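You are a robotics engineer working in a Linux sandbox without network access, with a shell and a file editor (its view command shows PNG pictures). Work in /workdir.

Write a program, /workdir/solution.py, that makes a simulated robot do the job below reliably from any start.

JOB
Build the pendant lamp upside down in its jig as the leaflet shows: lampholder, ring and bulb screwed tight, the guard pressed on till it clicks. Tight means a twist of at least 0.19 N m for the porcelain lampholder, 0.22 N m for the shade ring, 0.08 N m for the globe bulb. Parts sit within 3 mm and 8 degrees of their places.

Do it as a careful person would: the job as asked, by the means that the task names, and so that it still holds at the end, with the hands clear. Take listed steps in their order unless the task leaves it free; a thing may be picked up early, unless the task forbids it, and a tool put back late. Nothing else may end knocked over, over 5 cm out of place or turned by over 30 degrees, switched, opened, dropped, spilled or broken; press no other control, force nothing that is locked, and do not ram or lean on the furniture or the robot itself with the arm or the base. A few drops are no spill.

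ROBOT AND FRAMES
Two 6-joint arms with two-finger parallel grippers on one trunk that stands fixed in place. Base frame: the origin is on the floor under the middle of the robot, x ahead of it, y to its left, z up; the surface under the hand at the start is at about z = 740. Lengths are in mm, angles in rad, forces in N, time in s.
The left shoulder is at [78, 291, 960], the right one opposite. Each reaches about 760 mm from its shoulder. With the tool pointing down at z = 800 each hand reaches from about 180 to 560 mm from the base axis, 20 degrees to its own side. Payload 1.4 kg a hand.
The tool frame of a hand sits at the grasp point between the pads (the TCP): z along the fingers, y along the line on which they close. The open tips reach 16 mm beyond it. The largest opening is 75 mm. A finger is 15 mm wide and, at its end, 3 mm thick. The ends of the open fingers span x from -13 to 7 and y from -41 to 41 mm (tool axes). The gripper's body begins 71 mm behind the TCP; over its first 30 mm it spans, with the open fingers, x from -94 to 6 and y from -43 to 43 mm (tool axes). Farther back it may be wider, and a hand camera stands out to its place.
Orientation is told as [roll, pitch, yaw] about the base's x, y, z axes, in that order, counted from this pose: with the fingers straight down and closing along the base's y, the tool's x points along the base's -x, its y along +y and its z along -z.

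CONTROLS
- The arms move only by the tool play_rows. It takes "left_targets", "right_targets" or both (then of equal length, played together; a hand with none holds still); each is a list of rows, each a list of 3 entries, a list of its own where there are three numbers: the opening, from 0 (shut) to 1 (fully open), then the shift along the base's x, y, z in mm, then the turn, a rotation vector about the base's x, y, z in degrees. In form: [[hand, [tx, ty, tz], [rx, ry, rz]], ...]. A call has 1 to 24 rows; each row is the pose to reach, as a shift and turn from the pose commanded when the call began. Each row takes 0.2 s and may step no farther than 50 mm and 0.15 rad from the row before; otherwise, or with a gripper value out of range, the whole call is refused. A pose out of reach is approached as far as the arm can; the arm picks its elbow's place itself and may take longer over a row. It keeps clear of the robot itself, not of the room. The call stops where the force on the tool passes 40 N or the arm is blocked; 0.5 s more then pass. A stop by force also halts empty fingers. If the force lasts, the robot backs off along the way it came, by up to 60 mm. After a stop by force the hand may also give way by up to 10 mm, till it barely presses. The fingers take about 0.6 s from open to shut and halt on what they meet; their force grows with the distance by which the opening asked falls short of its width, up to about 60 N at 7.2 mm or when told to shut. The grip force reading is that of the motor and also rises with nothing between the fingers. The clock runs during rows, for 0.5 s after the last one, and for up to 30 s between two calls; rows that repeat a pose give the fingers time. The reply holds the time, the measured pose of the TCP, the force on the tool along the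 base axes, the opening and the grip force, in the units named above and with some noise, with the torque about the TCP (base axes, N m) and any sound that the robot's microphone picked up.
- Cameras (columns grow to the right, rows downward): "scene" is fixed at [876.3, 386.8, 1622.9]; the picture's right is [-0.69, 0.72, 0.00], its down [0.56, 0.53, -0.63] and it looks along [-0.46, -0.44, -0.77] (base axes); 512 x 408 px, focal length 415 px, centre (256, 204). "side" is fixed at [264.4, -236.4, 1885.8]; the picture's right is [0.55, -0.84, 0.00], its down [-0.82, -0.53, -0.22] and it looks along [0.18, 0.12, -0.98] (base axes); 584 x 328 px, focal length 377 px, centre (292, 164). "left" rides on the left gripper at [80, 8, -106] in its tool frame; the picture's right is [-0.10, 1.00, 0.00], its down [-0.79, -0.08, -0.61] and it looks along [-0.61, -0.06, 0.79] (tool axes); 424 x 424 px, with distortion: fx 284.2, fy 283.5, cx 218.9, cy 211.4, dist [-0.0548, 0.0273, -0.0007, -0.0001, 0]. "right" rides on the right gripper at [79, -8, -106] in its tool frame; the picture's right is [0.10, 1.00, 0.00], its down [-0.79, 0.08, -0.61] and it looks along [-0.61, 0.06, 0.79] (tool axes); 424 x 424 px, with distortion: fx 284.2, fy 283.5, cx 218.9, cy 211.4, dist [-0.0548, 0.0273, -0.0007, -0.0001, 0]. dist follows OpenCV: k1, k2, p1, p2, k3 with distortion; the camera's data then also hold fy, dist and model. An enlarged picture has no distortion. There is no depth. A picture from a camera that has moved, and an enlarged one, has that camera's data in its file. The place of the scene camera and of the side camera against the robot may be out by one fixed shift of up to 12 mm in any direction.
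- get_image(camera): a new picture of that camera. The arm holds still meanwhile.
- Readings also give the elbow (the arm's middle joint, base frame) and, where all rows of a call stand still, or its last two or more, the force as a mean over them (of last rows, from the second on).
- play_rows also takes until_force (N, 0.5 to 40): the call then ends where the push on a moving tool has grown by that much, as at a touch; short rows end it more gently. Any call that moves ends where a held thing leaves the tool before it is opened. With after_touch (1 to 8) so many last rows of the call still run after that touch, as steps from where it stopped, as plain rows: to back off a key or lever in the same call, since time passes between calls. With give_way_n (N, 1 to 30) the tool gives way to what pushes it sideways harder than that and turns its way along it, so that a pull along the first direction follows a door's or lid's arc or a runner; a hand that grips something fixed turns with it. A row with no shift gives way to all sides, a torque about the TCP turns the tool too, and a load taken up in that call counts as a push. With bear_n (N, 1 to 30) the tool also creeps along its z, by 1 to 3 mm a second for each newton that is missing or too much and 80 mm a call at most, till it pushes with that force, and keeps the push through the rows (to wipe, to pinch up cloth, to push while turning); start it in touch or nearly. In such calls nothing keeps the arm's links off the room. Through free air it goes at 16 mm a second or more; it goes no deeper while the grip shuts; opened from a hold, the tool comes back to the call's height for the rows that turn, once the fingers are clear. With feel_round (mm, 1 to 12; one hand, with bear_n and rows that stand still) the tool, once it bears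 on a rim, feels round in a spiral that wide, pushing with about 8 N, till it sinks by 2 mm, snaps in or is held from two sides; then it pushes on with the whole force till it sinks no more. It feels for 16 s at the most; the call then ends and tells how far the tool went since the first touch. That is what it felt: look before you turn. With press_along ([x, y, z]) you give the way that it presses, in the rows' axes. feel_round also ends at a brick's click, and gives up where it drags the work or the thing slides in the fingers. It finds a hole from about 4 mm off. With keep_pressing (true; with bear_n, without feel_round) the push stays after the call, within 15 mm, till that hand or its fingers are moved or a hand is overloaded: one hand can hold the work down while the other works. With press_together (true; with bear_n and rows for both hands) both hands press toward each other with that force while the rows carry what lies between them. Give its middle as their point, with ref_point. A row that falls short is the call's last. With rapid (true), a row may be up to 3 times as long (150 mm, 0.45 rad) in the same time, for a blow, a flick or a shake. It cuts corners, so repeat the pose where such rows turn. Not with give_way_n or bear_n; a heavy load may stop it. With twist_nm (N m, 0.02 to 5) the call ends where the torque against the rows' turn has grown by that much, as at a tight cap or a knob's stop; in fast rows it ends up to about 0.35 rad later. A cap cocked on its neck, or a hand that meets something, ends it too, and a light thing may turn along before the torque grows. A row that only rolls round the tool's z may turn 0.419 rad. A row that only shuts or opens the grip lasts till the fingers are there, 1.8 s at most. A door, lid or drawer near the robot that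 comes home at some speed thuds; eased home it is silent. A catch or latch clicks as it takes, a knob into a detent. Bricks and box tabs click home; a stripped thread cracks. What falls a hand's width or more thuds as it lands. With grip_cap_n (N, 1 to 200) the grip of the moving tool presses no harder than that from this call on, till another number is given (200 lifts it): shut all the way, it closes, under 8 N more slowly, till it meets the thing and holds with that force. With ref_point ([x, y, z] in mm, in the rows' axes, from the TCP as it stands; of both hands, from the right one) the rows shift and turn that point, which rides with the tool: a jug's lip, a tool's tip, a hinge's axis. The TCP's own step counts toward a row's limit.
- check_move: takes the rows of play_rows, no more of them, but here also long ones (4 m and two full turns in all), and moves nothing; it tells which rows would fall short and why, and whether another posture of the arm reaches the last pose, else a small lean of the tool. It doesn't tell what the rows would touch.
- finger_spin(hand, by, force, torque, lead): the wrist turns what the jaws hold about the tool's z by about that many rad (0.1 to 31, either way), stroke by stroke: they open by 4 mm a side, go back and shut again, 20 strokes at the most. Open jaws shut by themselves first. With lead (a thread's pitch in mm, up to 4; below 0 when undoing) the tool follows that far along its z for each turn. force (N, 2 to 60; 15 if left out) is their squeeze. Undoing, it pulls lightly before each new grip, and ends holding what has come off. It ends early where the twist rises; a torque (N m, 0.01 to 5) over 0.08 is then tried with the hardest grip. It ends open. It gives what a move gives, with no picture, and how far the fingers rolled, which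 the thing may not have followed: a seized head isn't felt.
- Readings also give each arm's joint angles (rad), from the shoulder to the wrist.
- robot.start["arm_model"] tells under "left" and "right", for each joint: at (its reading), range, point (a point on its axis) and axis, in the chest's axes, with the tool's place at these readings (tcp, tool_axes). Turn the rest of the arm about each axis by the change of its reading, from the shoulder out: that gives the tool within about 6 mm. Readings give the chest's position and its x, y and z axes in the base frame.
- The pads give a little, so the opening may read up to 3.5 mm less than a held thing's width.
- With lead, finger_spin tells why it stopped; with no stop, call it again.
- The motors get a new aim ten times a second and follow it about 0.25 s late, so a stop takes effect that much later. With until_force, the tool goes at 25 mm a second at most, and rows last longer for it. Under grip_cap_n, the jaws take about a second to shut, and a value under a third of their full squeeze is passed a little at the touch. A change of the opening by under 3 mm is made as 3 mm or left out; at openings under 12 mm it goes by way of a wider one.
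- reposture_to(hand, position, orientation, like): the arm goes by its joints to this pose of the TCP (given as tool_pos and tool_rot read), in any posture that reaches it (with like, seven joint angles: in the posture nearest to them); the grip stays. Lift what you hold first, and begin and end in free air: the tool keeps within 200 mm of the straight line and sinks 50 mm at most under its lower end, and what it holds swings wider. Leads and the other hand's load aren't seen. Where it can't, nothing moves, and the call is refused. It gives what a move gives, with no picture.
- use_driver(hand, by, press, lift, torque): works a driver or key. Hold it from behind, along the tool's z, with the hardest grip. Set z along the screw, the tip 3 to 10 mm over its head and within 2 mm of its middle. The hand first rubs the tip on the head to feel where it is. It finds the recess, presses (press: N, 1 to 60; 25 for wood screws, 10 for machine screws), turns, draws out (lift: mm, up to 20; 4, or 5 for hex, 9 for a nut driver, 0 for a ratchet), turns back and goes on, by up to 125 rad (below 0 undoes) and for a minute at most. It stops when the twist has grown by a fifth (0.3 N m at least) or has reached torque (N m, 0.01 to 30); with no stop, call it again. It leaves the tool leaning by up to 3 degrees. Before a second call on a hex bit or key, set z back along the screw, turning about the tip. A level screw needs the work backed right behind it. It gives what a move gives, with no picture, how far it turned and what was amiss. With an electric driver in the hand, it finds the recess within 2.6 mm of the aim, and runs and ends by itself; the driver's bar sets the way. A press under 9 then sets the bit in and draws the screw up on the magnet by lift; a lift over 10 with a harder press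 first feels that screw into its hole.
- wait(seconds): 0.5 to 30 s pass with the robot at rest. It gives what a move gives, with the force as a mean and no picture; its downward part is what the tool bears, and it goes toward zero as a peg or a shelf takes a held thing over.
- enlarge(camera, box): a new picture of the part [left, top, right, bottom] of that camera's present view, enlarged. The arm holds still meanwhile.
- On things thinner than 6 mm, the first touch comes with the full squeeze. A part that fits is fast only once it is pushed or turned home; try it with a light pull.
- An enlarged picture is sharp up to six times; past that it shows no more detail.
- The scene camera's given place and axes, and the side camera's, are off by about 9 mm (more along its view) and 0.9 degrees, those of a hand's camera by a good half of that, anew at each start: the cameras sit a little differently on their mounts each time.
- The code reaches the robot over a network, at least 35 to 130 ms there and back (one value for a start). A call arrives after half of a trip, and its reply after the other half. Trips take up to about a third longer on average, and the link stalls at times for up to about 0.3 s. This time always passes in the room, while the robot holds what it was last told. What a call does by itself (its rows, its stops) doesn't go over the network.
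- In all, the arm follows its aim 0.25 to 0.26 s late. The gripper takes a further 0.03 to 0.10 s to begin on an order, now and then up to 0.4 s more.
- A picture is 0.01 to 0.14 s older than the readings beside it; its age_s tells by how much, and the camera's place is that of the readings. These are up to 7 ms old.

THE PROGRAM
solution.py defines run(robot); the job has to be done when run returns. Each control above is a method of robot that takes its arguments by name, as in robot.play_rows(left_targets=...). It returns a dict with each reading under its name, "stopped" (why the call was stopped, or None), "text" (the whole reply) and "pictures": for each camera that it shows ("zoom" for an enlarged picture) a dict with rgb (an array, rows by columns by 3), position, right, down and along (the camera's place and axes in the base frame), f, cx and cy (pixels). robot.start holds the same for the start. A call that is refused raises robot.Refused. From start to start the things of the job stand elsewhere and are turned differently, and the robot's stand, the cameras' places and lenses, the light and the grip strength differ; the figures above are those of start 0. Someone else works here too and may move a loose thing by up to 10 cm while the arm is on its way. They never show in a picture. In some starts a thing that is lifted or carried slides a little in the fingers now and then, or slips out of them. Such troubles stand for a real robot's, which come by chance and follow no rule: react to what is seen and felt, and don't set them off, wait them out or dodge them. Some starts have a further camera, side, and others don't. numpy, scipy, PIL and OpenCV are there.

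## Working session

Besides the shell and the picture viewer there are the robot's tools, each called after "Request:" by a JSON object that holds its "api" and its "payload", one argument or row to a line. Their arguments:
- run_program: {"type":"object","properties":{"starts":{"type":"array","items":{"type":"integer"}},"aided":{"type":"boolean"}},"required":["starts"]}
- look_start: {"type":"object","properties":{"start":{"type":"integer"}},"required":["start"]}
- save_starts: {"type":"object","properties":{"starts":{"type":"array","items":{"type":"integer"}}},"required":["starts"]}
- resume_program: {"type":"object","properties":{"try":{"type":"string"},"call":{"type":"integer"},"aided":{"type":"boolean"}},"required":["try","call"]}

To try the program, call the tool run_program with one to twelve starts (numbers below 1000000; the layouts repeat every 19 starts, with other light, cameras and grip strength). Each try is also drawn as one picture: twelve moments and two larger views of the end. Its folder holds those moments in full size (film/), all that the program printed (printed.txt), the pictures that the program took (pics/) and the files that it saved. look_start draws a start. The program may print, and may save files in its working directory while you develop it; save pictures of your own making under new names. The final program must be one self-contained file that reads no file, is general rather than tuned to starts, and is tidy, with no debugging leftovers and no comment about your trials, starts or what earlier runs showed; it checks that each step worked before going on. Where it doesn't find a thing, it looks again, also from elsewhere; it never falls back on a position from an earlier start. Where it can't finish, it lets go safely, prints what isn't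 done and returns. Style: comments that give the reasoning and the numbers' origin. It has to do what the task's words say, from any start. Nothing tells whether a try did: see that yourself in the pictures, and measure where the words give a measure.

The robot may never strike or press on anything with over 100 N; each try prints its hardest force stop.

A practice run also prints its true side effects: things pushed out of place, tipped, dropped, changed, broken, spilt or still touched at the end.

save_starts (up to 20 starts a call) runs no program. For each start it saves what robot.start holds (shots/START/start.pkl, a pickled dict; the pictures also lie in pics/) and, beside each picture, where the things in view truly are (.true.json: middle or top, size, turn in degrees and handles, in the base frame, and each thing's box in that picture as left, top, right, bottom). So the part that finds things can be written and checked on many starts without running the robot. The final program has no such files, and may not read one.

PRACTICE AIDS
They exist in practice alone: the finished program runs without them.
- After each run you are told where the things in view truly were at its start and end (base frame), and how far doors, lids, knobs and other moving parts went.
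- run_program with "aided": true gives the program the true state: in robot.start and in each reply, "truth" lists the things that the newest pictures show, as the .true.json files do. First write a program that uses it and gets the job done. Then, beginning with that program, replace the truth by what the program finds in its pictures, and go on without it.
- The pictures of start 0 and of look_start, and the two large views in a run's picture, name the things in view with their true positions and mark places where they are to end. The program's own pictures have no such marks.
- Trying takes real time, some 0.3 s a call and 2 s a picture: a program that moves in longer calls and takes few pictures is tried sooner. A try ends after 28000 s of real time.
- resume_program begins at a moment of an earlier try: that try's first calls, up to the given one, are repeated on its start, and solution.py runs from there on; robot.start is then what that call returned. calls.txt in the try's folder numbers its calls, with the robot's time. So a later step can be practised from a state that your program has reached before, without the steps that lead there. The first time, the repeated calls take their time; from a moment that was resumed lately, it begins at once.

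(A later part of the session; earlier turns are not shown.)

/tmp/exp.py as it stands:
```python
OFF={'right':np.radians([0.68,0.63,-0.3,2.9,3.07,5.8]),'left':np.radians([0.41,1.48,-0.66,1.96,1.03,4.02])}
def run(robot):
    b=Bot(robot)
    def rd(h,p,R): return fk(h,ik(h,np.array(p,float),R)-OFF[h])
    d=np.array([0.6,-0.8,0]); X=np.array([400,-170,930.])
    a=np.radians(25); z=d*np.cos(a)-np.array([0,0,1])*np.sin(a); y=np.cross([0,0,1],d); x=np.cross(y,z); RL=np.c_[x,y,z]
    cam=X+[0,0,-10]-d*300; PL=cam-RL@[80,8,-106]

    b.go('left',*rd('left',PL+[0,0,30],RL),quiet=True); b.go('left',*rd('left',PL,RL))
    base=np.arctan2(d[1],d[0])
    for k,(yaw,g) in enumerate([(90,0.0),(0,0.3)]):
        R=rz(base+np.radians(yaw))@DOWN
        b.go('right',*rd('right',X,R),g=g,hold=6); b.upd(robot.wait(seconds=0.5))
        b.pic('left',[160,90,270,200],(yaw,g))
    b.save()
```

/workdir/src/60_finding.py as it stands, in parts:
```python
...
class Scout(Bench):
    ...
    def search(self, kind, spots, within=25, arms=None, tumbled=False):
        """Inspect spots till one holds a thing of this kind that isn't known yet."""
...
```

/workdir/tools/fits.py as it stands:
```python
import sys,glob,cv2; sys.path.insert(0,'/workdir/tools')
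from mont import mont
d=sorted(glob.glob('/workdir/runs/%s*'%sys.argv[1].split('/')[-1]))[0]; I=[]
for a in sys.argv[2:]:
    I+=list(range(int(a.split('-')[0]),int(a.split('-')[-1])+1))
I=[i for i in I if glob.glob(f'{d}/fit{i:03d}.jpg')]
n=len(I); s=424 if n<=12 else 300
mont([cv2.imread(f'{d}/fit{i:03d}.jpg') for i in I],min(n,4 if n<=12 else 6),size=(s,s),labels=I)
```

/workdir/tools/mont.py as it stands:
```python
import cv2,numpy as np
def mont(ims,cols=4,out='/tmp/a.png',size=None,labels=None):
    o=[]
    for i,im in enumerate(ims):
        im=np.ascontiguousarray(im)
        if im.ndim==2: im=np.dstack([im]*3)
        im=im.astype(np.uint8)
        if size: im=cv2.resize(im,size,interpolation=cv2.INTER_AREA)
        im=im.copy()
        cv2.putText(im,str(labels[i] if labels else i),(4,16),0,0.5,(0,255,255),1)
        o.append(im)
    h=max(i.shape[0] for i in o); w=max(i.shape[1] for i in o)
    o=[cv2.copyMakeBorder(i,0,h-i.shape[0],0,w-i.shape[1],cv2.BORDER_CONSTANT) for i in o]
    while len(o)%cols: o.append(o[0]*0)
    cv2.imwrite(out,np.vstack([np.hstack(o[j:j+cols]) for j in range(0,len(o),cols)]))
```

View /workdir/runs/041_start64/film.png

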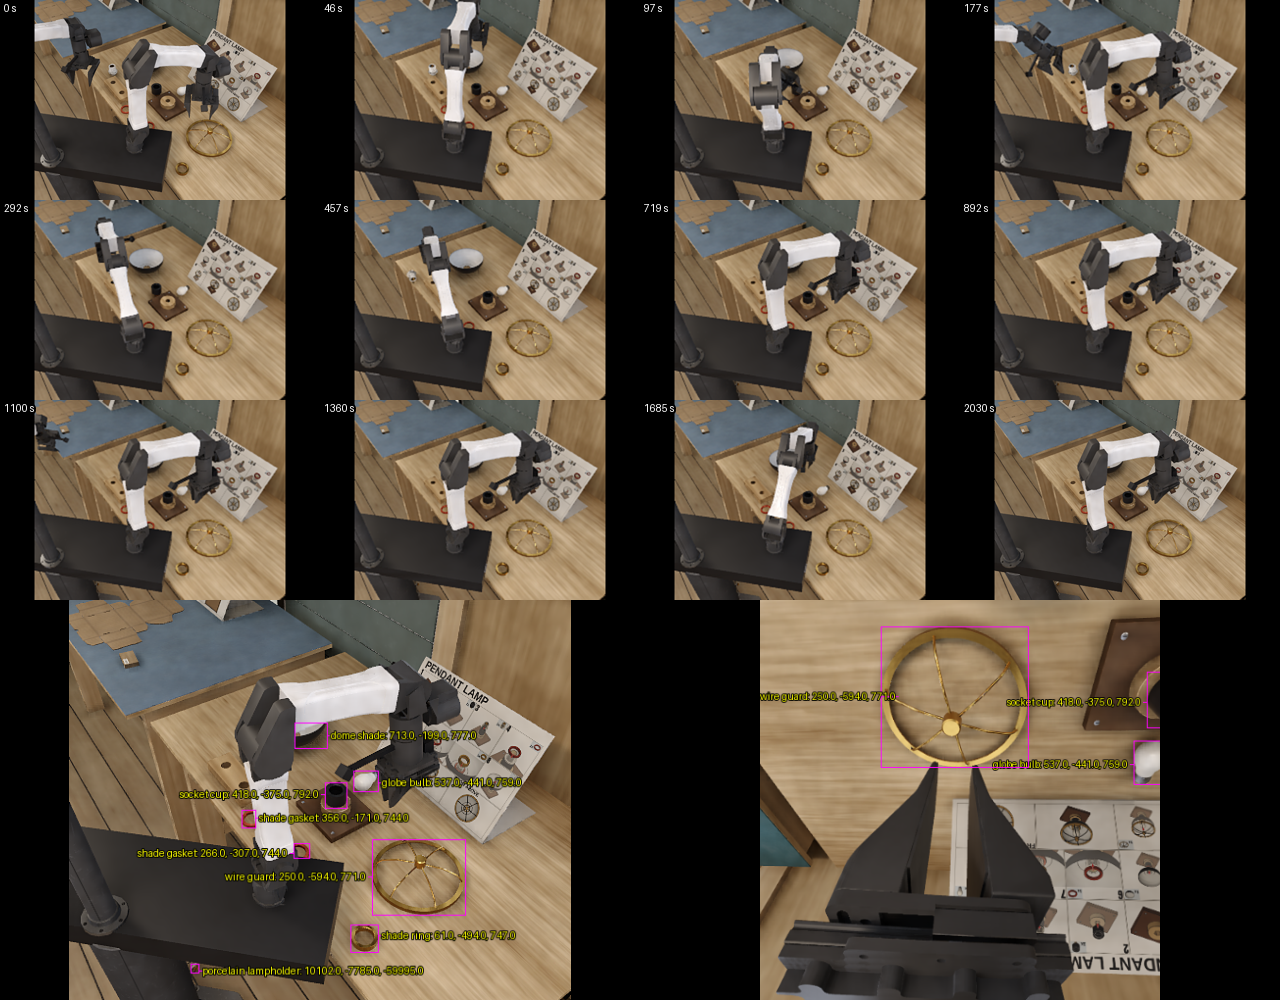

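```bash
cd /workdir; cat > /tmp/t.py <<'EOF'
import glob,re,numpy as np
for f in sorted(glob.glob('/workdir/runs/0[34]*/dbg.txt')):
    L=open(f).read().split('\n')
    for i,l in enumerate(L):
        m=re.match(r"DROP (\w+) \[([^\]]*)\]",l)
        if not m: continue
        k=m[1]; b=None
        for j in range(i,min(len(L),i+40)):
            g=re.match(r'fit#\d+ \w+ '+k+r' ([\d.]+) \d+ \[([^\]]*)\] \[([^\]]*)\]',L[j])
            if g and float(g[1])>0.75: b=np.array(g[2].split(),float),np.array(g[3].split(),float); break
        a=np.array(m[2].split(),float)
        print(f.split('/')[-2],k,'z',a[2],re.search(r'row \d+',L[i-1]+'row 0')[0],'after',L[i-2][:22].replace('\n',''),'->',None if b is None else (round(np.linalg.norm((b[0]-a)[:2])),round(np.degrees(np.arccos(np.clip(b[1][2]/57.3,-1,1))))))
EOF
python3 /tmp/t.py; sed -n '/INJECT lampholder/,/SEATED lampholder/p' runs/041_start62/dbg.txt | grep -v '^fit.* 0 0$\|^h[0-9]\|^[0-9]*d \|^grip lampholder 3[89].. 5' | cut -c1-150 | head -50
```

```text
033_start14 gasket z 777.2 row 7 after grip gasket 7.2 6.5 -> (12, 0)
034_start0 guard z 805.7 row 6 after grip guard 24.8 60.0 -> (2, 0)
034_start2 cup z 805.2 row 7 after grip cup 53.6 41.6 -> (19, 90)
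034_start2 gasket z 777.7 row 6 after grip gasket 5.4 11.2 -> (157, 0)
034_start2 ring z 825.2 row 6 after bring 0.99848633318495 -> (47, 16)
036_start41 gasket z 776.9 row 7 after grip gasket 7.0 39.9 -> (7, 0)
039_start55 bulb z 791.0 row 5 after grip bulb 45.5 13.5 -> (43, 69)
041_start57 lampholder z 804.0 row 6 after bring 0.99433004162282 -> (71, 103)
041_start57 gasket z 781.9 row 8 after bring 0.66103494355766 -> (57, 0)
041_start57 guard z 841.4 row 6 after bring 0.99855818521050 -> (8, 0)
INJECT lampholder [156.9 363.8  91.4]
SETBACK the lampholder was let fall
fit#58 left lampholder 0.98 207 [612.9 187.  771.5] [ 14.4 -54.1 -12.1]
hop lampholder left 0 135 pick 0.48 cost 6.50 (array([ 345., -216.,  771.]), array([ 0.5, -0.8, -0.2]))
fit#59 left lampholder 0.94 244 [614.4 186.4 771.1] [ 13.9 -54.4 -11.6]
fit#60 left lampholder 0.96 248 [613.9 183.5 771.1] [ 13.6 -54.3 -12.1]
grip lampholder 38.6 28.9
fit#61 left lampholder 0.99 215 [610.9 187.7 801.9] [ 12.9 -54.8 -10.7]
hold lampholder [ 2.1  0.8 -3. ] [-1.8 -0.5 57.3]
bring 0.010708223987382472
fit#62 left lampholder 0.99 225 [ 348.  -216.2  814.4] [ 29.7 -47.7 -11.4]
hold lampholder [-0.6 -0.2 -0.6] [-0.4  0.3 57.3]
set down [ 1.3 -2.5  5.4] [ 6.2 -2.6  4.6]
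hop lampholder right 0 115 pick 0.61 cost 2.87 (array([ 352., -283.,  771.]), array([-0.2,  0.9, -0.2]))
fit#63 right lampholder 0.14 223 [ 340.8 -217.7  776.6] [ 26.8 -49.  -12.7]
SETBACK the lampholder isn't where it was
fit#64 right lampholder 0.94 203 [ 293.7 -258.3  770.9] [ 45.3 -33.1 -11.4]
hop lampholder right 0 115 pick 0.41 cost 3.21 (array([ 372., -251.,  771.]), array([-0.4,  0.9, -0.2]))
fit#65 right lampholder 0.99 253 [ 293.6 -258.1  770.3] [ 45.3 -33.4 -10.9]
fit#66 right lampholder 0.97 244 [ 293.4 -259.1  770.2] [ 45.2 -33.6 -10.7]
grip lampholder 38.0 27.4
fit#67 right lampholder 0.99 245 [ 294.7 -258.3  803.7] [ 45.3 -33.4 -10.8]
hold lampholder [-0.1  0.2 -0.3] [-0.1 -0.1 57.3]
bring 0.959904263598499
fit#68 right lampholder 0.98 253 [ 372.8 -249.3  805.4] [-22.9  51.  -12.5]
hold lampholder [-0.7 -0.9  0.4] [ 0.  -0.1 57.3]
set down [-1.1  0.9  1.3] [-3.7 -0.6  6.4]
hop lampholder right 0 68 pick 0.78 cost 1.24 None
fit#69 right lampholder 0.84 231 [ 364.2 -250.5  769. ] [-21.9  51.6 -11.7]
fit#70 right lampholder 0.82 237 [ 364.5 -251.4  768.3] [-21.7  51.8 -11.4]
grip lampholder 39.5 29.6
fit#71 right lampholder 0.67 200 [ 363.1 -252.2  799.4] [-20.8  52.6  -9.3]
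fit#72 right lampholder 0.74 198 [ 363.  -252.2  799.1] [-20.8  52.6  -9.2]
hold lampholder [-1.  -0.6 -0. ] [-2.1 -1.  57.2]
bring 0.9828676341640696
fit#73 right lampholder 0.66 199 [ 457.1 -332.3  856.8] [ 1.1  0.1 57.3]
fit#74 right lampholder 0.72 214 [ 451.5 -336.2  855. ] [ 6.   3.  56.9]
hold lampholder [ 2.2  1.  -0.6] [ 6.2  0.3 57. ]
fit#75 right cup 0.98 192 [ 458.  -336.8  762.3] [-0.1  0.1 57.3]
sight cup [-1.  -2.2  0.3]
fit#76 right lampholder 0.69 203 [ 460.1 -336.6  836.5] [-0.3 -0.1 57.3]
fit#77 right lampholder 0.69 203 [ 460.1 -336.6  836.5] [-0.3 -0.1 57.3]
hold lampholder [ 0.2 -0.5  0.5] [-0.  -0.  57.3]
fit#78 right lampholder 0.81 155 [ 463.6 -334.8  821.5] [-2.8 -0.6 57.2]
hold lampholder [-1.9  0.4  0.5] [-1.5 -0.1 57.3]
lowered [5.7 1.9 8.2] [-2.8 -0.6 57.2]
fit#79 right lampholder 0.79 208 [ 456.5 -336.   848.5] [ 0.2 -0.2 57.3]
hold lampholder [ 1.4  0.4 -1. ] [ 1.6  0.3 57.3]
bring 0.9899773663867036
fit#80 right lampholder 0.75 202 [ 458.  -334.7  860.2] [ 0.6  1.1 57.3]
```

```bash
cd /workdir; sed -n '/^fit#80/,/SEATED lampholder/p' runs/041_start62/dbg.txt | grep -v '^fit.* 0 0$\|^h[0-9]\|^[0-9]*d \|^grip lampholder 3[89].. 5\|^bring\|^hold' | cut -c1-130 | head -40;  python3 tools/fits.py 041_start62 69 71 73-80 82-83
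```

```text
fit#80 right lampholder 0.75 202 [ 458.  -334.7  860.2] [ 0.6  1.1 57.3]
fit#81 right lampholder 0.75 204 [ 458.  -334.7  860.2] [ 0.6  1.1 57.3]
fit#82 right cup 0.92 181 [ 458.1 -335.8  762.2] [-0.  -0.1 57.3]
sight cup [-0.8 -1.4  0.2]
fit#83 right lampholder 0.71 206 [ 457.8 -336.5  837.3] [-0.6 -0.6 57.3]
fit#84 right lampholder 0.71 205 [ 457.8 -336.5  837.3] [-0.6 -0.6 57.3]
fit#85 right lampholder 0.82 156 [ 465.5 -337.8  822. ] [-2.8  1.6 57.2]
lowered [ 7.5 -1.9  8.9] [-2.8  1.6 57.2]
fit#86 right lampholder 0.62 204 [ 461.5 -337.5  848.3] [-1.1  2.1 57.2]
fit#87 right lampholder 0.64 200 [ 459.  -334.1  847.1] [ 0.2 -2.9 57.2]
SETBACK the lampholder isn't in the fingers as it should be
fit#88 right lampholder 0.6 198 [ 381.1 -244.7  806.1] [-37.9  41.5 -11.2]
fit#89 right lampholder 0.72 200 [ 380.5 -244.8  802.5] [-38.4  41.8  -7.9]
set down [ 0.8 -1.2 -3.5] [-0.5  0.1  0.6]
fit#90 right lampholder 0.82 230 [ 374.2 -256.2  768.2] [-33.9  44.7 -11.9]
hop lampholder right 0 68 pick 0.78 cost 1.24 None
fit#91 right lampholder 0.83 228 [ 371.6 -255.9  767.6] [-34.2  44.5 -11.3]
fit#92 right lampholder 0.82 239 [ 371.3 -256.2  767.5] [-34.1  44.7 -11.1]
grip lampholder 38.4 30.1
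fit#93 right lampholder 0.62 198 [ 372.2 -254.9  799.9] [-33.5  45.3 -10.6]
fit#94 right lampholder 0.66 209 [ 372.5 -254.7  805.7] [-32.8  43.7 -17.3]
SETBACK the lampholder isn't in the fingers as it should be
fit#95 right lampholder 0.75 199 [ 361.4 -248.8  807. ] [-28.6  48.2 -12. ]
fit#96 right lampholder 0.75 201 [ 361.4 -248.8  807.1] [-28.7  48.1 -12. ]
set down [ 0.8 -0.2 -1.2] [-0.9 -1.4  2. ]
fit#97 right lampholder 0.9 222 [ 358.7 -254.   770.8] [-26.5  48.9 -13.7]
hop lampholder right 0 68 pick 0.78 cost 1.24 None
fit#98 right lampholder 0.85 232 [ 356.8 -253.3  768.3] [-27.9  48.7 -11.5]
fit#99 right lampholder 0.82 238 [ 356.4 -252.8  768.4] [-27.8  48.8 -11.4]
grip lampholder 39.1 28.0
fit#100 right lampholder 0.74 200 [ 357.6 -252.7  800.8] [-28.8  48.3 -11.1]
fit#101 right lampholder 0.73 198 [ 357.6 -252.7  800.8] [-28.8  48.3 -11.1]
fit#102 right lampholder 0.64 191 [ 457.7 -335.2  857.1] [ 0.7 -0.4 57.3]
fit#103 right lampholder 0.71 208 [ 454.8 -338.5  856.5] [ 5.5  3.8 56.9]
fit#104 right cup 0.98 178 [ 458.3 -337.2  761.9] [-0.1  0.1 57.3]
sight cup [-0.6 -2.7 -0.1]
fit#105 right lampholder 0.68 212 [ 457.8 -334.6  837.3] [ 0.5 -0.1 57.3]
fit#106 right lampholder 0.67 191 [ 458.8 -333.1  839.6] [-2.6 -7.2 56.8]
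fit#107 right lampholder 0.65 159 [ 461.5 -336.3  818. ] [ 0.8  1.  57.3]
fit#108 right lampholder 0.93 152 [ 465.5 -334.6  821.3] [-7.3 -2.5 56.8]
```

View /tmp/a.png

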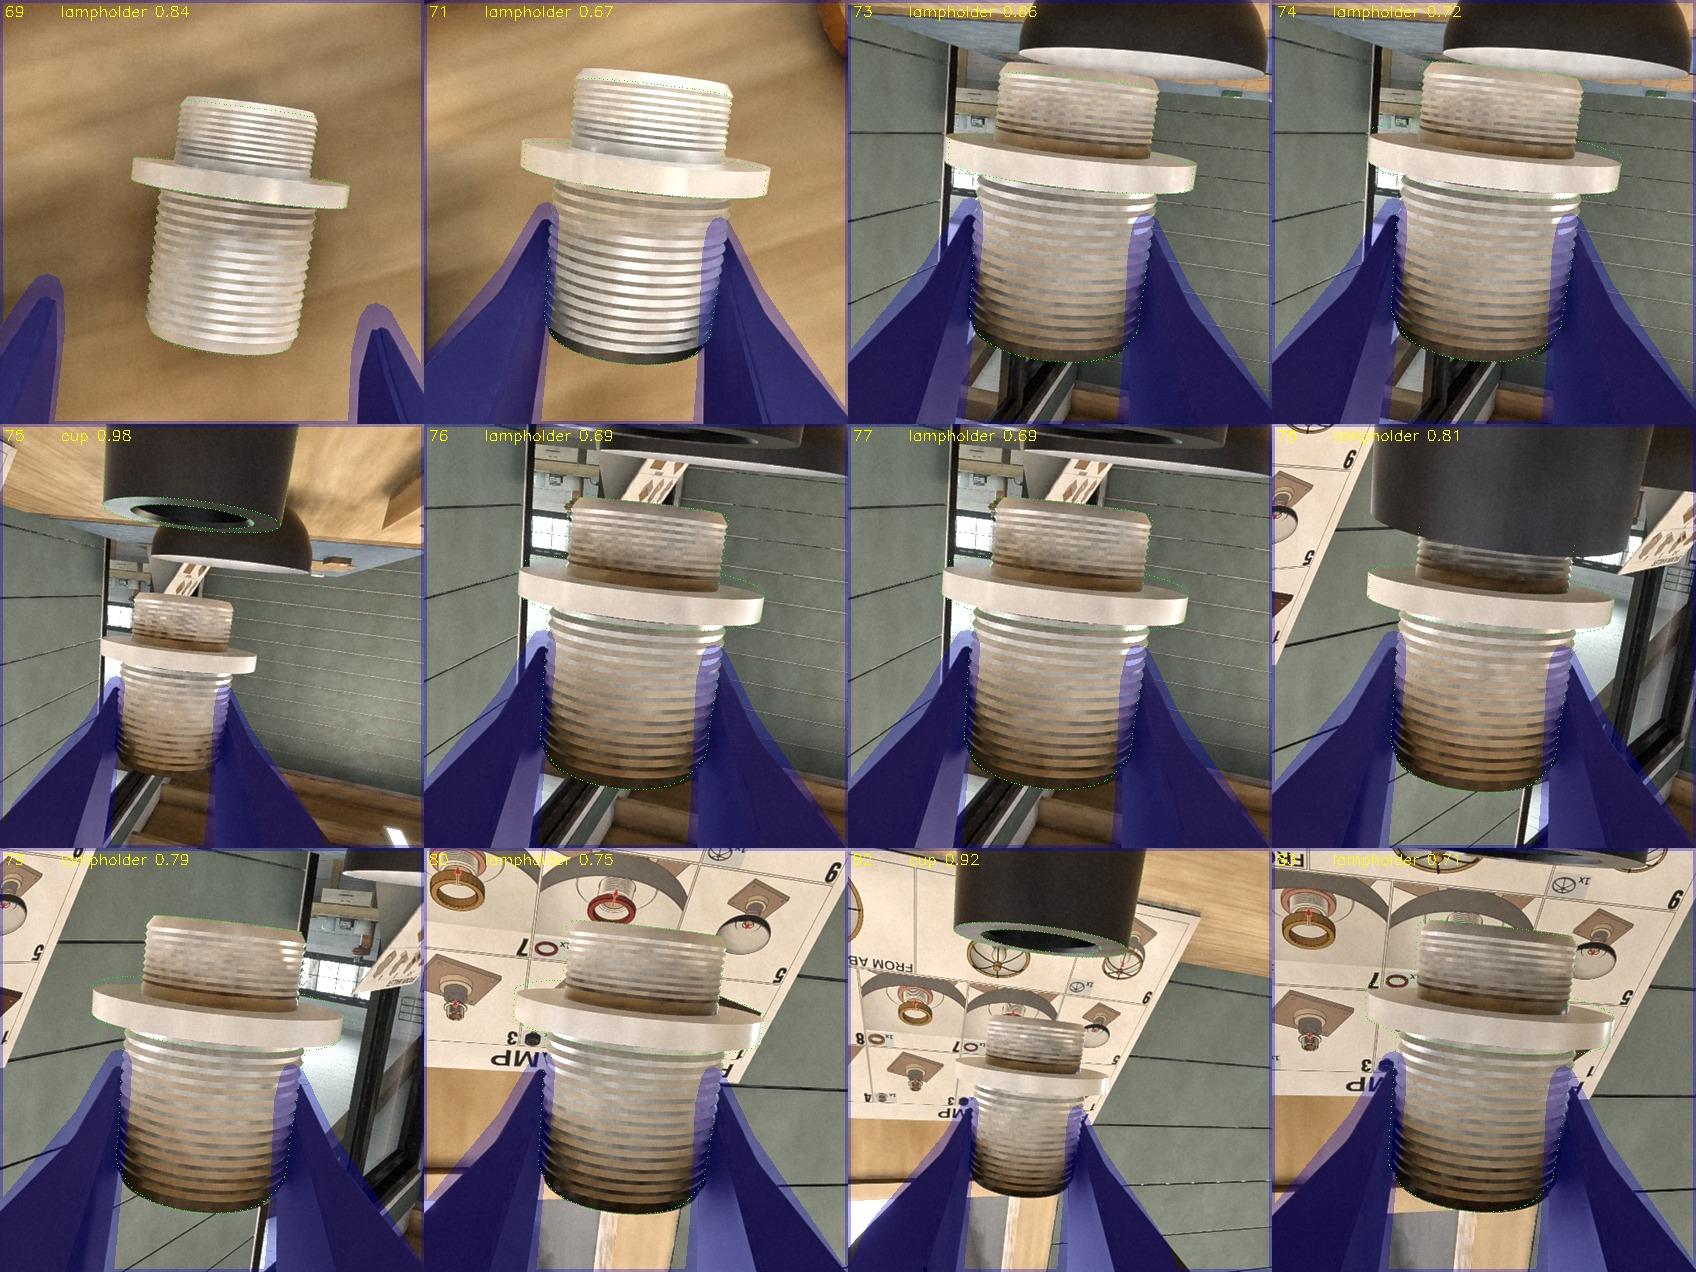

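```bash
cd /workdir; ls; wc -l src/*.py; cat tools/build.sh
```

```text
__pycache__
exp
pics
runs
shots
solution.py
src
src_v1
src_v2
start0
tools
   16 src/00_head.py
  249 src/10_geometry.py
  103 src/20_parts.py
  221 src/30_vision.py
  192 src/40_arm.py
  137 src/50_bench.py
  314 src/60_finding.py
  323 src/70_handling.py
  310 src/80_job.py
 1865 total
#!/bin/bash
# build.sh            -> final program;  build.sh exp.py -> program + harness + experiment
cd /workdir
if [ -n "$1" ]; then cat src/[0-9]*.py tools/tap.py "$@" > solution.py; else cat src/[0-9]*.py | grep -v '^ *debug(' > solution.py; fi
python3 -m py_compile solution.py
```

```bash
cd /workdir; cat src/00_head.py src/10_geometry.py src/20_parts.py
```

```text
"""Build the pendant lamp upside down in its jig."""
from collections import namedtuple
from contextlib import suppress
from functools import cache, cached_property, partial
from itertools import islice, product

import cv2
import numpy as np
from numpy.linalg import norm
from scipy import ndimage
from scipy.interpolate import PchipInterpolator
from scipy.optimize import least_squares
from scipy.sparse.csgraph import dijkstra
from scipy.spatial.transform import Rotation

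RAD = np.pi / 180

# ---------------------------------------------------------------------------
# Frames and the arm's kinematics. Most of these work on whole stacks of poses.
# ---------------------------------------------------------------------------

TABLE = 740.0                      # height of the table top, from the task sheet
UP = np.array([0.0, 0.0, 1.0])
DOWN = np.diag([-1.0, 1.0, -1.0])  # the tool's axes when its orientation reads zero


def rot_about(axis, angle):
    i, j = (axis + 1) % 3, (axis + 2) % 3
    rot = np.zeros(np.shape(angle) + (3, 3))
    rot[..., axis, axis] = 1
    rot[..., i, i] = rot[..., j, j] = np.cos(angle)
    rot[..., j, i], rot[..., i, j] = np.sin(angle), -np.sin(angle)
    return rot


rot_x, rot_y, rot_z = (partial(rot_about, axis) for axis in range(3))


def rot_of(vector):
    return Rotation.from_rotvec(np.array(vector, float)).as_matrix()


def vector_of(rot):
    return Rotation.from_matrix(np.array(rot)).as_rotvec()


def rotate(rot, v):
    return (rot @ np.asarray(v, float)[..., None])[..., 0]


def unit(v):
    return v / (norm(v, axis=-1, keepdims=True) + 1e-12)


def angle_between(a, b):
    """In degrees."""
    return np.degrees(np.arctan2(norm(np.cross(a, b), axis=-1), np.sum(a * b, -1)))


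def swing(a, b):
    """The smallest rotation that takes direction a to direction b."""
    return rot_of(unit(np.cross(a, b)) * angle_between(a, b) * RAD)


class Pose:
    """A frame: its origin p and its axes R (as columns) in the frame above."""

    def __init__(self, p=(0, 0, 0), R=np.eye(3)):
        stack = np.broadcast_shapes(np.shape(p)[:-1], np.shape(R)[:-2])
        self.p, self.R = np.zeros(stack + (3,)) + p, np.zeros(stack + (3, 3)) + R

    def __getitem__(self, index):
        return Pose(self.p[index], self.R[index])

    def __mul__(self, other):
        return Pose(self.p + rotate(self.R, other.p), self.R @ other.R)

    def inv(self):
        back = self.R.swapaxes(-1, -2)
        return Pose(-rotate(back, self.p), back)

    def out(self, points):
        """Points of this frame in the frame above."""
        turned = np.asarray(points, float) @ self.R.swapaxes(-1, -2)
        return turned + (self.p[..., None, :] if np.ndim(points) > 1 else self.p)

    def into(self, points):
        return (np.asarray(points, float) - self.p) @ self.R

    def shifted(self, by):
        return Pose(self.p + by, self.R)

    def turned(self, rot, about):
        return Pose(about + rotate(rot, self.p - about), rot @ self.R)

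    def tilts(self, angles, about):
        """Itself, and itself with its z tilted eight ways by each of some angles."""
        return [self] + [self.turned(rot_of(self.R @ way * angle * RAD), about) for angle in angles for way in circle(1, 0, 8)]

    def spun(self, degrees):
        """Turned about its own z."""
        return Pose(self.p, self.R @ rot_z(np.asarray(degrees) * RAD))

    def toward(self, other, parts):
        """The poses at these parts (0 to 1) of the straight way to another pose."""
        turns = rot_of(np.multiply.outer(parts, vector_of(other.R @ self.R.T)))
        return Pose(self.p + np.multiply.outer(parts, other.p - self.p), turns @ self.R)

    @property
    def axis(self):
        return self.R[..., 2]


# Link lengths, read off robot.start["arm_model"]; both arms are alike. The TCP lies
# 44 mm beside the last joint's axis, on the camera's side.
SHOULDER, UPPER_ARM, WRIST = 20.0, 264.0, 73.9
FOREARM = np.array([-60.0, 0.0, 245.0])
HAND = np.array([44.2, 0.0, 166.3])
# The joints' ranges. The elbow is kept 12 degrees short of straight, where a
# millimetre of reach would take a wide swing of the joints.
LOW = np.array([-2.58, -1.535, 0.45, -1.535, -1.535, -2.059])
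HIGH = np.array([2.58, 2.059, 3.0, 1.535, 1.535, 2.059])


def links(q):
    """The frames of the elbow, the wrist and the tool at joint angles q, measured from
    the first joint's axis at shoulder height."""
    pan = rot_z(q[..., 0])
    upper = pan @ rot_y(q[..., 1])
    elbow = Pose(pan[..., 0] * SHOULDER + upper[..., 2] * UPPER_ARM, upper @ rot_y(q[..., 2]))
    wrist = Pose(elbow.out(FOREARM), elbow.R @ rot_y(q[..., 3]))
    hand = wrist.R @ rot_x(q[..., 4]) @ rot_z(q[..., 5])
    return elbow, wrist, Pose(wrist.p + wrist.axis * WRIST + hand @ HAND, hand)


def joints(tool):
    """The inverse of links, elbow up. Beyond the arm's reach the elbow comes out
    straight, which is outside its range above."""
    w = tool.p - tool.R @ HAND
    pan = np.arctan2(w[..., 1], w[..., 0])
    m = rot_z(-pan) @ tool.R
    pitch = np.arctan2(m[..., 0, 2], m[..., 2, 2]) % (2 * np.pi)
    r = np.hypot(w[..., 0], w[..., 1]) - SHOULDER - WRIST * np.sin(pitch)
    z = w[..., 2] - WRIST * np.cos(pitch)
    fore = norm(FOREARM)
    bend = np.arccos(np.clip((r * r + z * z - UPPER_ARM ** 2 - fore ** 2) / (2 * UPPER_ARM * fore), -1, 1))
    lift = np.arctan2(r, z) - np.arctan2(fore * np.sin(bend), UPPER_ARM + fore * np.cos(bend))
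    elbow = bend + np.arctan2(-FOREARM[0], FOREARM[2])
    return np.stack([pan, lift, elbow, pitch - lift - elbow,
                     np.arcsin(np.clip(-m[..., 1, 2], -1, 1)), np.arctan2(m[..., 1, 0], m[..., 1, 1])], -1)


# ---------------------------------------------------------------------------
# Solids: each gives its distance from points, and the edges that an eye would see
# ---------------------------------------------------------------------------

def polygon_edges(corners, step=1.5):
    """Points along a closed polygon, and the direction of the edge at each."""
    points, along = [], []
    for a, b in zip(corners, np.roll(corners, -1, 0)):
        n = max(2, int(norm(b - a) / step))
        points.append(a + np.outer((np.arange(n) + 0.5) / n, b - a))
        along.append(np.tile(unit(b - a), (n, 1)))
    return np.vstack(points), np.vstack(along)


def circle(radius, z, n, start=0.0):
    a = start + np.arange(n) * 2 * np.pi / n
    return np.c_[radius * np.cos(a), radius * np.sin(a), np.full(n, float(z))]


class Turned:
    """A solid of revolution about z.

    The profile runs anticlockwise through (radius, height) corners. A corner with a
    third entry is a crease that shows in pictures even where it is no silhouette.
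    """
    CELL, PAD = 0.5, 60.0

    def __init__(self, profile):
        self.corners = np.array([c[:2] for c in profile], float)
        self.crease = np.array([len(c) > 2 for c in profile])
        self.radius, self.height = self.corners.max(0)
        size = (np.array([self.height + 2 * self.PAD, self.radius + self.PAD]) / self.CELL).astype(int)
        inside = np.zeros(size, np.uint8)
        cv2.fillPoly(inside, [np.round((self.corners + [0, self.PAD]) / self.CELL * 16).astype(np.int32)], 1, shift=4)
        depth = ndimage.distance_transform_edt(inside) - 1
        self.grid = self.CELL * np.where(inside, -depth, ndimage.distance_transform_edt(1 - inside))

    @cached_property
    def skin(self):
        """Points all over its corners."""
        return np.vstack([circle(r, z, int(r / 3) + 8) for r, z in self.corners])

    def distance(self, points):
        """True within PAD of the solid; farther off it gives PAD or more."""
        rows, columns = self.grid.shape
        row = np.clip((points[..., 2] + self.PAD) / self.CELL + 0.5, 0, rows - 1)
        column = np.minimum(np.hypot(points[..., 0], points[..., 1]) / self.CELL + 0.5, columns - 1)
        return self.grid[row.astype(int), column.astype(int)]

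    def edges(self, eye):
        a, step = self.corners, np.roll(self.corners, -1, 0) - self.corners
        normal = unit(np.c_[step[:, 1], -step[:, 0]])
        reach, bearing = np.hypot(eye[0], eye[1]), np.arctan2(eye[1], eye[0])
        # A face is turned to the eye where slope * cos(angle - bearing) + rest > 0.
        slope = normal[:, 0] * reach
        rest = normal[:, 1] * (eye[2] - a[:, 1]) - normal[:, 0] * a[:, 0]
        ring = circle(1.0, 0, 180, bearing)
        facing = slope[:, None] * np.cos(np.arange(180) * 2 * RAD) + rest[:, None] > 0
        before = np.roll(facing, 1, 0)
        convex = (np.roll(normal, 1, 0) * step).sum(1) < 0
        shows = ((facing != before) & convex[:, None]) | (facing & before & self.crease[:, None])
        i, j = np.nonzero(shows & (a[:, :1] > 1))
        points, along = [ring[j] * a[i, :1] + UP * a[i, 1:]], [np.cross(UP, ring[j])]
        for k in np.nonzero((np.abs(rest) < np.abs(slope)) & (normal[:, 0] > 0))[0]:
            n = int(norm(step[k]) / 1.5) + 1
            rz = a[k] + np.outer((np.arange(n) + 0.5) / n, step[k])
            for side in (-1, 1):
                out = rot_z(bearing + side * np.arccos(-rest[k] / slope[k]))[:, 0]
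                points.append(out * rz[:, :1] + UP * rz[:, 1:])
                along.append(np.tile(unit(out * step[k, 0] + UP * step[k, 1]), (n, 1)))
        return np.vstack(points), np.vstack(along)


class Prism:
    """An upright prism over a convex polygon, whose corners run anticlockwise."""

    def __init__(self, corners, bottom, top):
        self.corners = np.array(corners, float)[:, :2] @ np.eye(2, 3)
        self.normals = unit(np.cross(np.roll(self.corners, -1, 0) - self.corners, UP))
        self.radius, self.bottom, self.height = norm(self.corners, axis=1).max(), bottom, top

    def distance(self, points):
        aside = (points @ self.normals.T - (self.corners * self.normals).sum(1)).max(-1)
        beyond = np.maximum(points[..., 2] - self.height, self.bottom - points[..., 2])
        return np.where((aside > 0) & (beyond > 0), np.hypot(aside, beyond), np.maximum(aside, beyond))

    def edges(self, eye):
        low, high = self.corners + UP * self.bottom, self.corners + UP * self.height
        found = [polygon_edges(c) for c in [low, high, *np.stack([low, high], 1)]]
        return np.vstack([f[0] for f in found]), np.vstack([f[1] for f in found])


def box(length, width, height):
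    return Prism(np.array([(-1, -1), (1, -1), (1, 1), (-1, 1)]) * [length / 2, width / 2], 0, height)


class Group:
    """Several solids as one, with marks on them (outlines of holes and screw heads)."""

    def __init__(self, solids, marks=()):
        self.solids, self.marks = solids, [polygon_edges(m) for m in marks]
        self.radius, self.height = max(s.radius for s in solids), max(s.height for s in solids)

    @cached_property
    def skin(self):
        return np.vstack([s.skin for s in self.solids])

    def distance(self, points):
        return np.min([s.distance(points) for s in self.solids], 0)

    def edges(self, eye):
        found = [s.edges(eye) for s in self.solids] + self.marks
        return np.vstack([f[0] for f in found]), np.vstack([f[1] for f in found])

# ---------------------------------------------------------------------------
# The things. Their sizes were measured in close pictures; z runs from the end that
# is lowest in the finished lamp.
# ---------------------------------------------------------------------------

def smooth(radii, heights, n):
    z = np.linspace(heights[0], heights[-1], n)
    return list(zip(PchipInterpolator(heights, radii)(z), z))


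BOWL = smooth([46, 66.8, 76.1, 87.5, 95.3, 99.7, 100], [0, 8, 18, 30, 45, 60, 75], 16)
GLOBE = [(23.2 * np.cos(a), 63.3 + 22.7 * np.sin(a)) for a in np.linspace(0.1, np.pi / 2, 12)]
HOOP = Turned([(103, 0), (105.5, 0), (105.5, 10.8, 1), (95.2, 10.8, 1), (95.2, 8.2), (103, 8.2)])
HUB = Turned([(0, 41), (12.6, 41), (12.6, 61.5), (11, 63, 1), (0, 63)])
CUP_PROFILE = [(22.7, 20), (27, 24, 1), (27, 60, 1), (19, 60, 1), (17.4, 57.5), (17.4, 38), (0, 38)]
CUP_BODY = Turned([(0, 20)] + CUP_PROFILE)
NIPPLE = Prism(circle(12.3, 0, 6), 3, 20)  # the cup's hexagon, which is elsewhere taken as round
BOSS_TOP = 41.0

SHAPES = {
    "jig": Group([box(140, 160, 17), Turned([(0, 17), (38, 17, 1), (38, BOSS_TOP, 1), (0, BOSS_TOP)])],
                 [circle(13.2, BOSS_TOP, 6)] + [circle(4.1, 17.5, 12) + [x, y, 0] for x in (-56, 56) for y in (-66, 66)]),
    "block": Group([box(190, 72, 30)], [circle(14.1, 30, 30) + [x, 0, 0] for x in (-50, 50)]),
    "cup": Turned([(0, 0), (9.5, 0), (12.1, 2.6), (12.1, 20)] + CUP_PROFILE),
    "lampholder": Turned([(0, 0), (16, 0), (17, 1.1), (17, 15), (27, 15), (27, 20, 1), (20, 20),
                          (20, 54.3), (18, 58), (15, 58), (13.4, 56), (13.4, 36), (0, 36)]),
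    "gasket": Turned([(21.1, 0), (28, 0), (28, 7, 1), (21.1, 7), (20.6, 6.5, 1), (20.6, 0.5)]),
    "shade": Turned([(21.1, 0)] + BOWL[:-1] + [(100, 75, 1)] + [(r - 1.5, z) for r, z in BOWL[:0:-1]]
                    + [(45.2, 2, 1), (21.1, 2, 1)]),
    "ring": Turned([(21.9, 0), (28, 0), (28, 15.1, 1), (21.9, 15.1), (20.75, 14), (20.75, 1.1)]),
    "bulb": Turned([(0, -1.5), (6, -1.5), (11.5, 1.9), (12.9, 5.2), (12.9, 23.3, 1)]
                   + smooth([13.9, 14.3, 16.7, 20.05, 22.5, 23.2], [23.7, 30, 38, 46, 54, 63.3], 15) + GLOBE),
    "guard": Group([HOOP, HUB]),
}
# What a hand has to keep clear of, where that is more than shows: the guard's six wires
# are taken as a closed shell.
BULK = {**SHAPES, "guard": Group([HOOP, HUB, Turned([(12, 41), (60, 34), (88, 20), (98, 5), (103, 10), (92, 27),
                                                     (64, 40), (12, 46)])])}

# The leans (degrees of a thing's z from upright) at which it can come to rest.
LEANS = {"cup": (0, 90, 56, 180), "lampholder": (0, 102, 55, 180), "bulb": (80,)}

# Colours as bounds on log(red / green), log(blue / green) and log brightness, each less
# that of the wood, which takes out the light and the camera's cast.
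COLOURS = {
    "white": ((-0.27, 0.13, -0.45), (0.0, 0.42, 2)),
    "black": ((-0.5, 0.10, -5), (0.03, 0.9, -0.6)),
    "red": ((0.35, -0.5, -1.8), (3, 0.25, 0.4)),
    "brass": ((-0.2, -3, -0.9), (0.25, -0.13, 2)),
    "brown": ((0.05, -0.14, -1.4), (0.3, 0.14, -0.4)),
    "hollow": ((0.02, -0.5, -2.8), (0.35, -0.02, -0.65)),
}

# How a thing shows from above: in its colour all round a circle of one radius at some
# height, and not so on circles of other radii.
Patch = namedtuple("Patch", "colour height radius clear")
PATCHES = {
    "jig": Patch("brown", 17, 60, (24, 125)),
    "block": Patch("hollow", 30, 7, (24,)),
    "cup": Patch("black", 38, 15, (52,)),
    "lampholder": Patch("white", 28, 18, (46,)),
    "gasket": Patch("red", 5, 24.5, (10, 38)),
    "shade": Patch("white", 75, 70, (118,)),
    "ring": Patch("brass", 10, 24.5, (8, 42)),
    "bulb": Patch("white", 30, 11, (44,)),
    "guard": Patch("brass", 8, 100, (82, 118)),
}


class Thing:
    def __init__(self, kind, pose, shape=None):
        self.kind, self.pose = kind, pose
        self.shape, self.bulk = shape or SHAPES[kind], shape or BULK[kind]

    @property
    def middle(self):
        return self.pose.out(UP * self.shape.height / 2)

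    @property
    def size(self):
        """The radius of a ball about its middle that holds it."""
        return np.hypot(self.shape.radius, self.shape.height / 2)


def resting(kind, spot, lean=0, heading=0):
    """The pose of a part that rests with its middle over a spot on the ground."""
    R = rot_z(heading * RAD) @ rot_y(lean * RAD)
    foot = spot - R[:, 2] * SHAPES[kind].height / 2
    return Pose([foot[0], foot[1], spot[2] - np.min(SHAPES[kind].skin @ R[2])], R)


def settled(kind, pose):
    """A measured pose, set right if it is close to one in which the part rests on the table."""
    height = SHAPES[kind].height
    if kind in ("gasket", "ring") and pose.axis[2] < 0:  # these are alike from both sides
        pose = pose * Pose(UP * height, DOWN)
    x, y, _ = pose.axis
    for lean in LEANS.get(kind, (0,)):
        rest = resting(kind, np.r_[pose.out(UP * height / 2)[:2], TABLE], lean, np.degrees(np.arctan2(y, x)))
        if angle_between(rest.axis, pose.axis) < 4 and norm(rest.p - pose.p) < 5:
            return rest
    return pose
```

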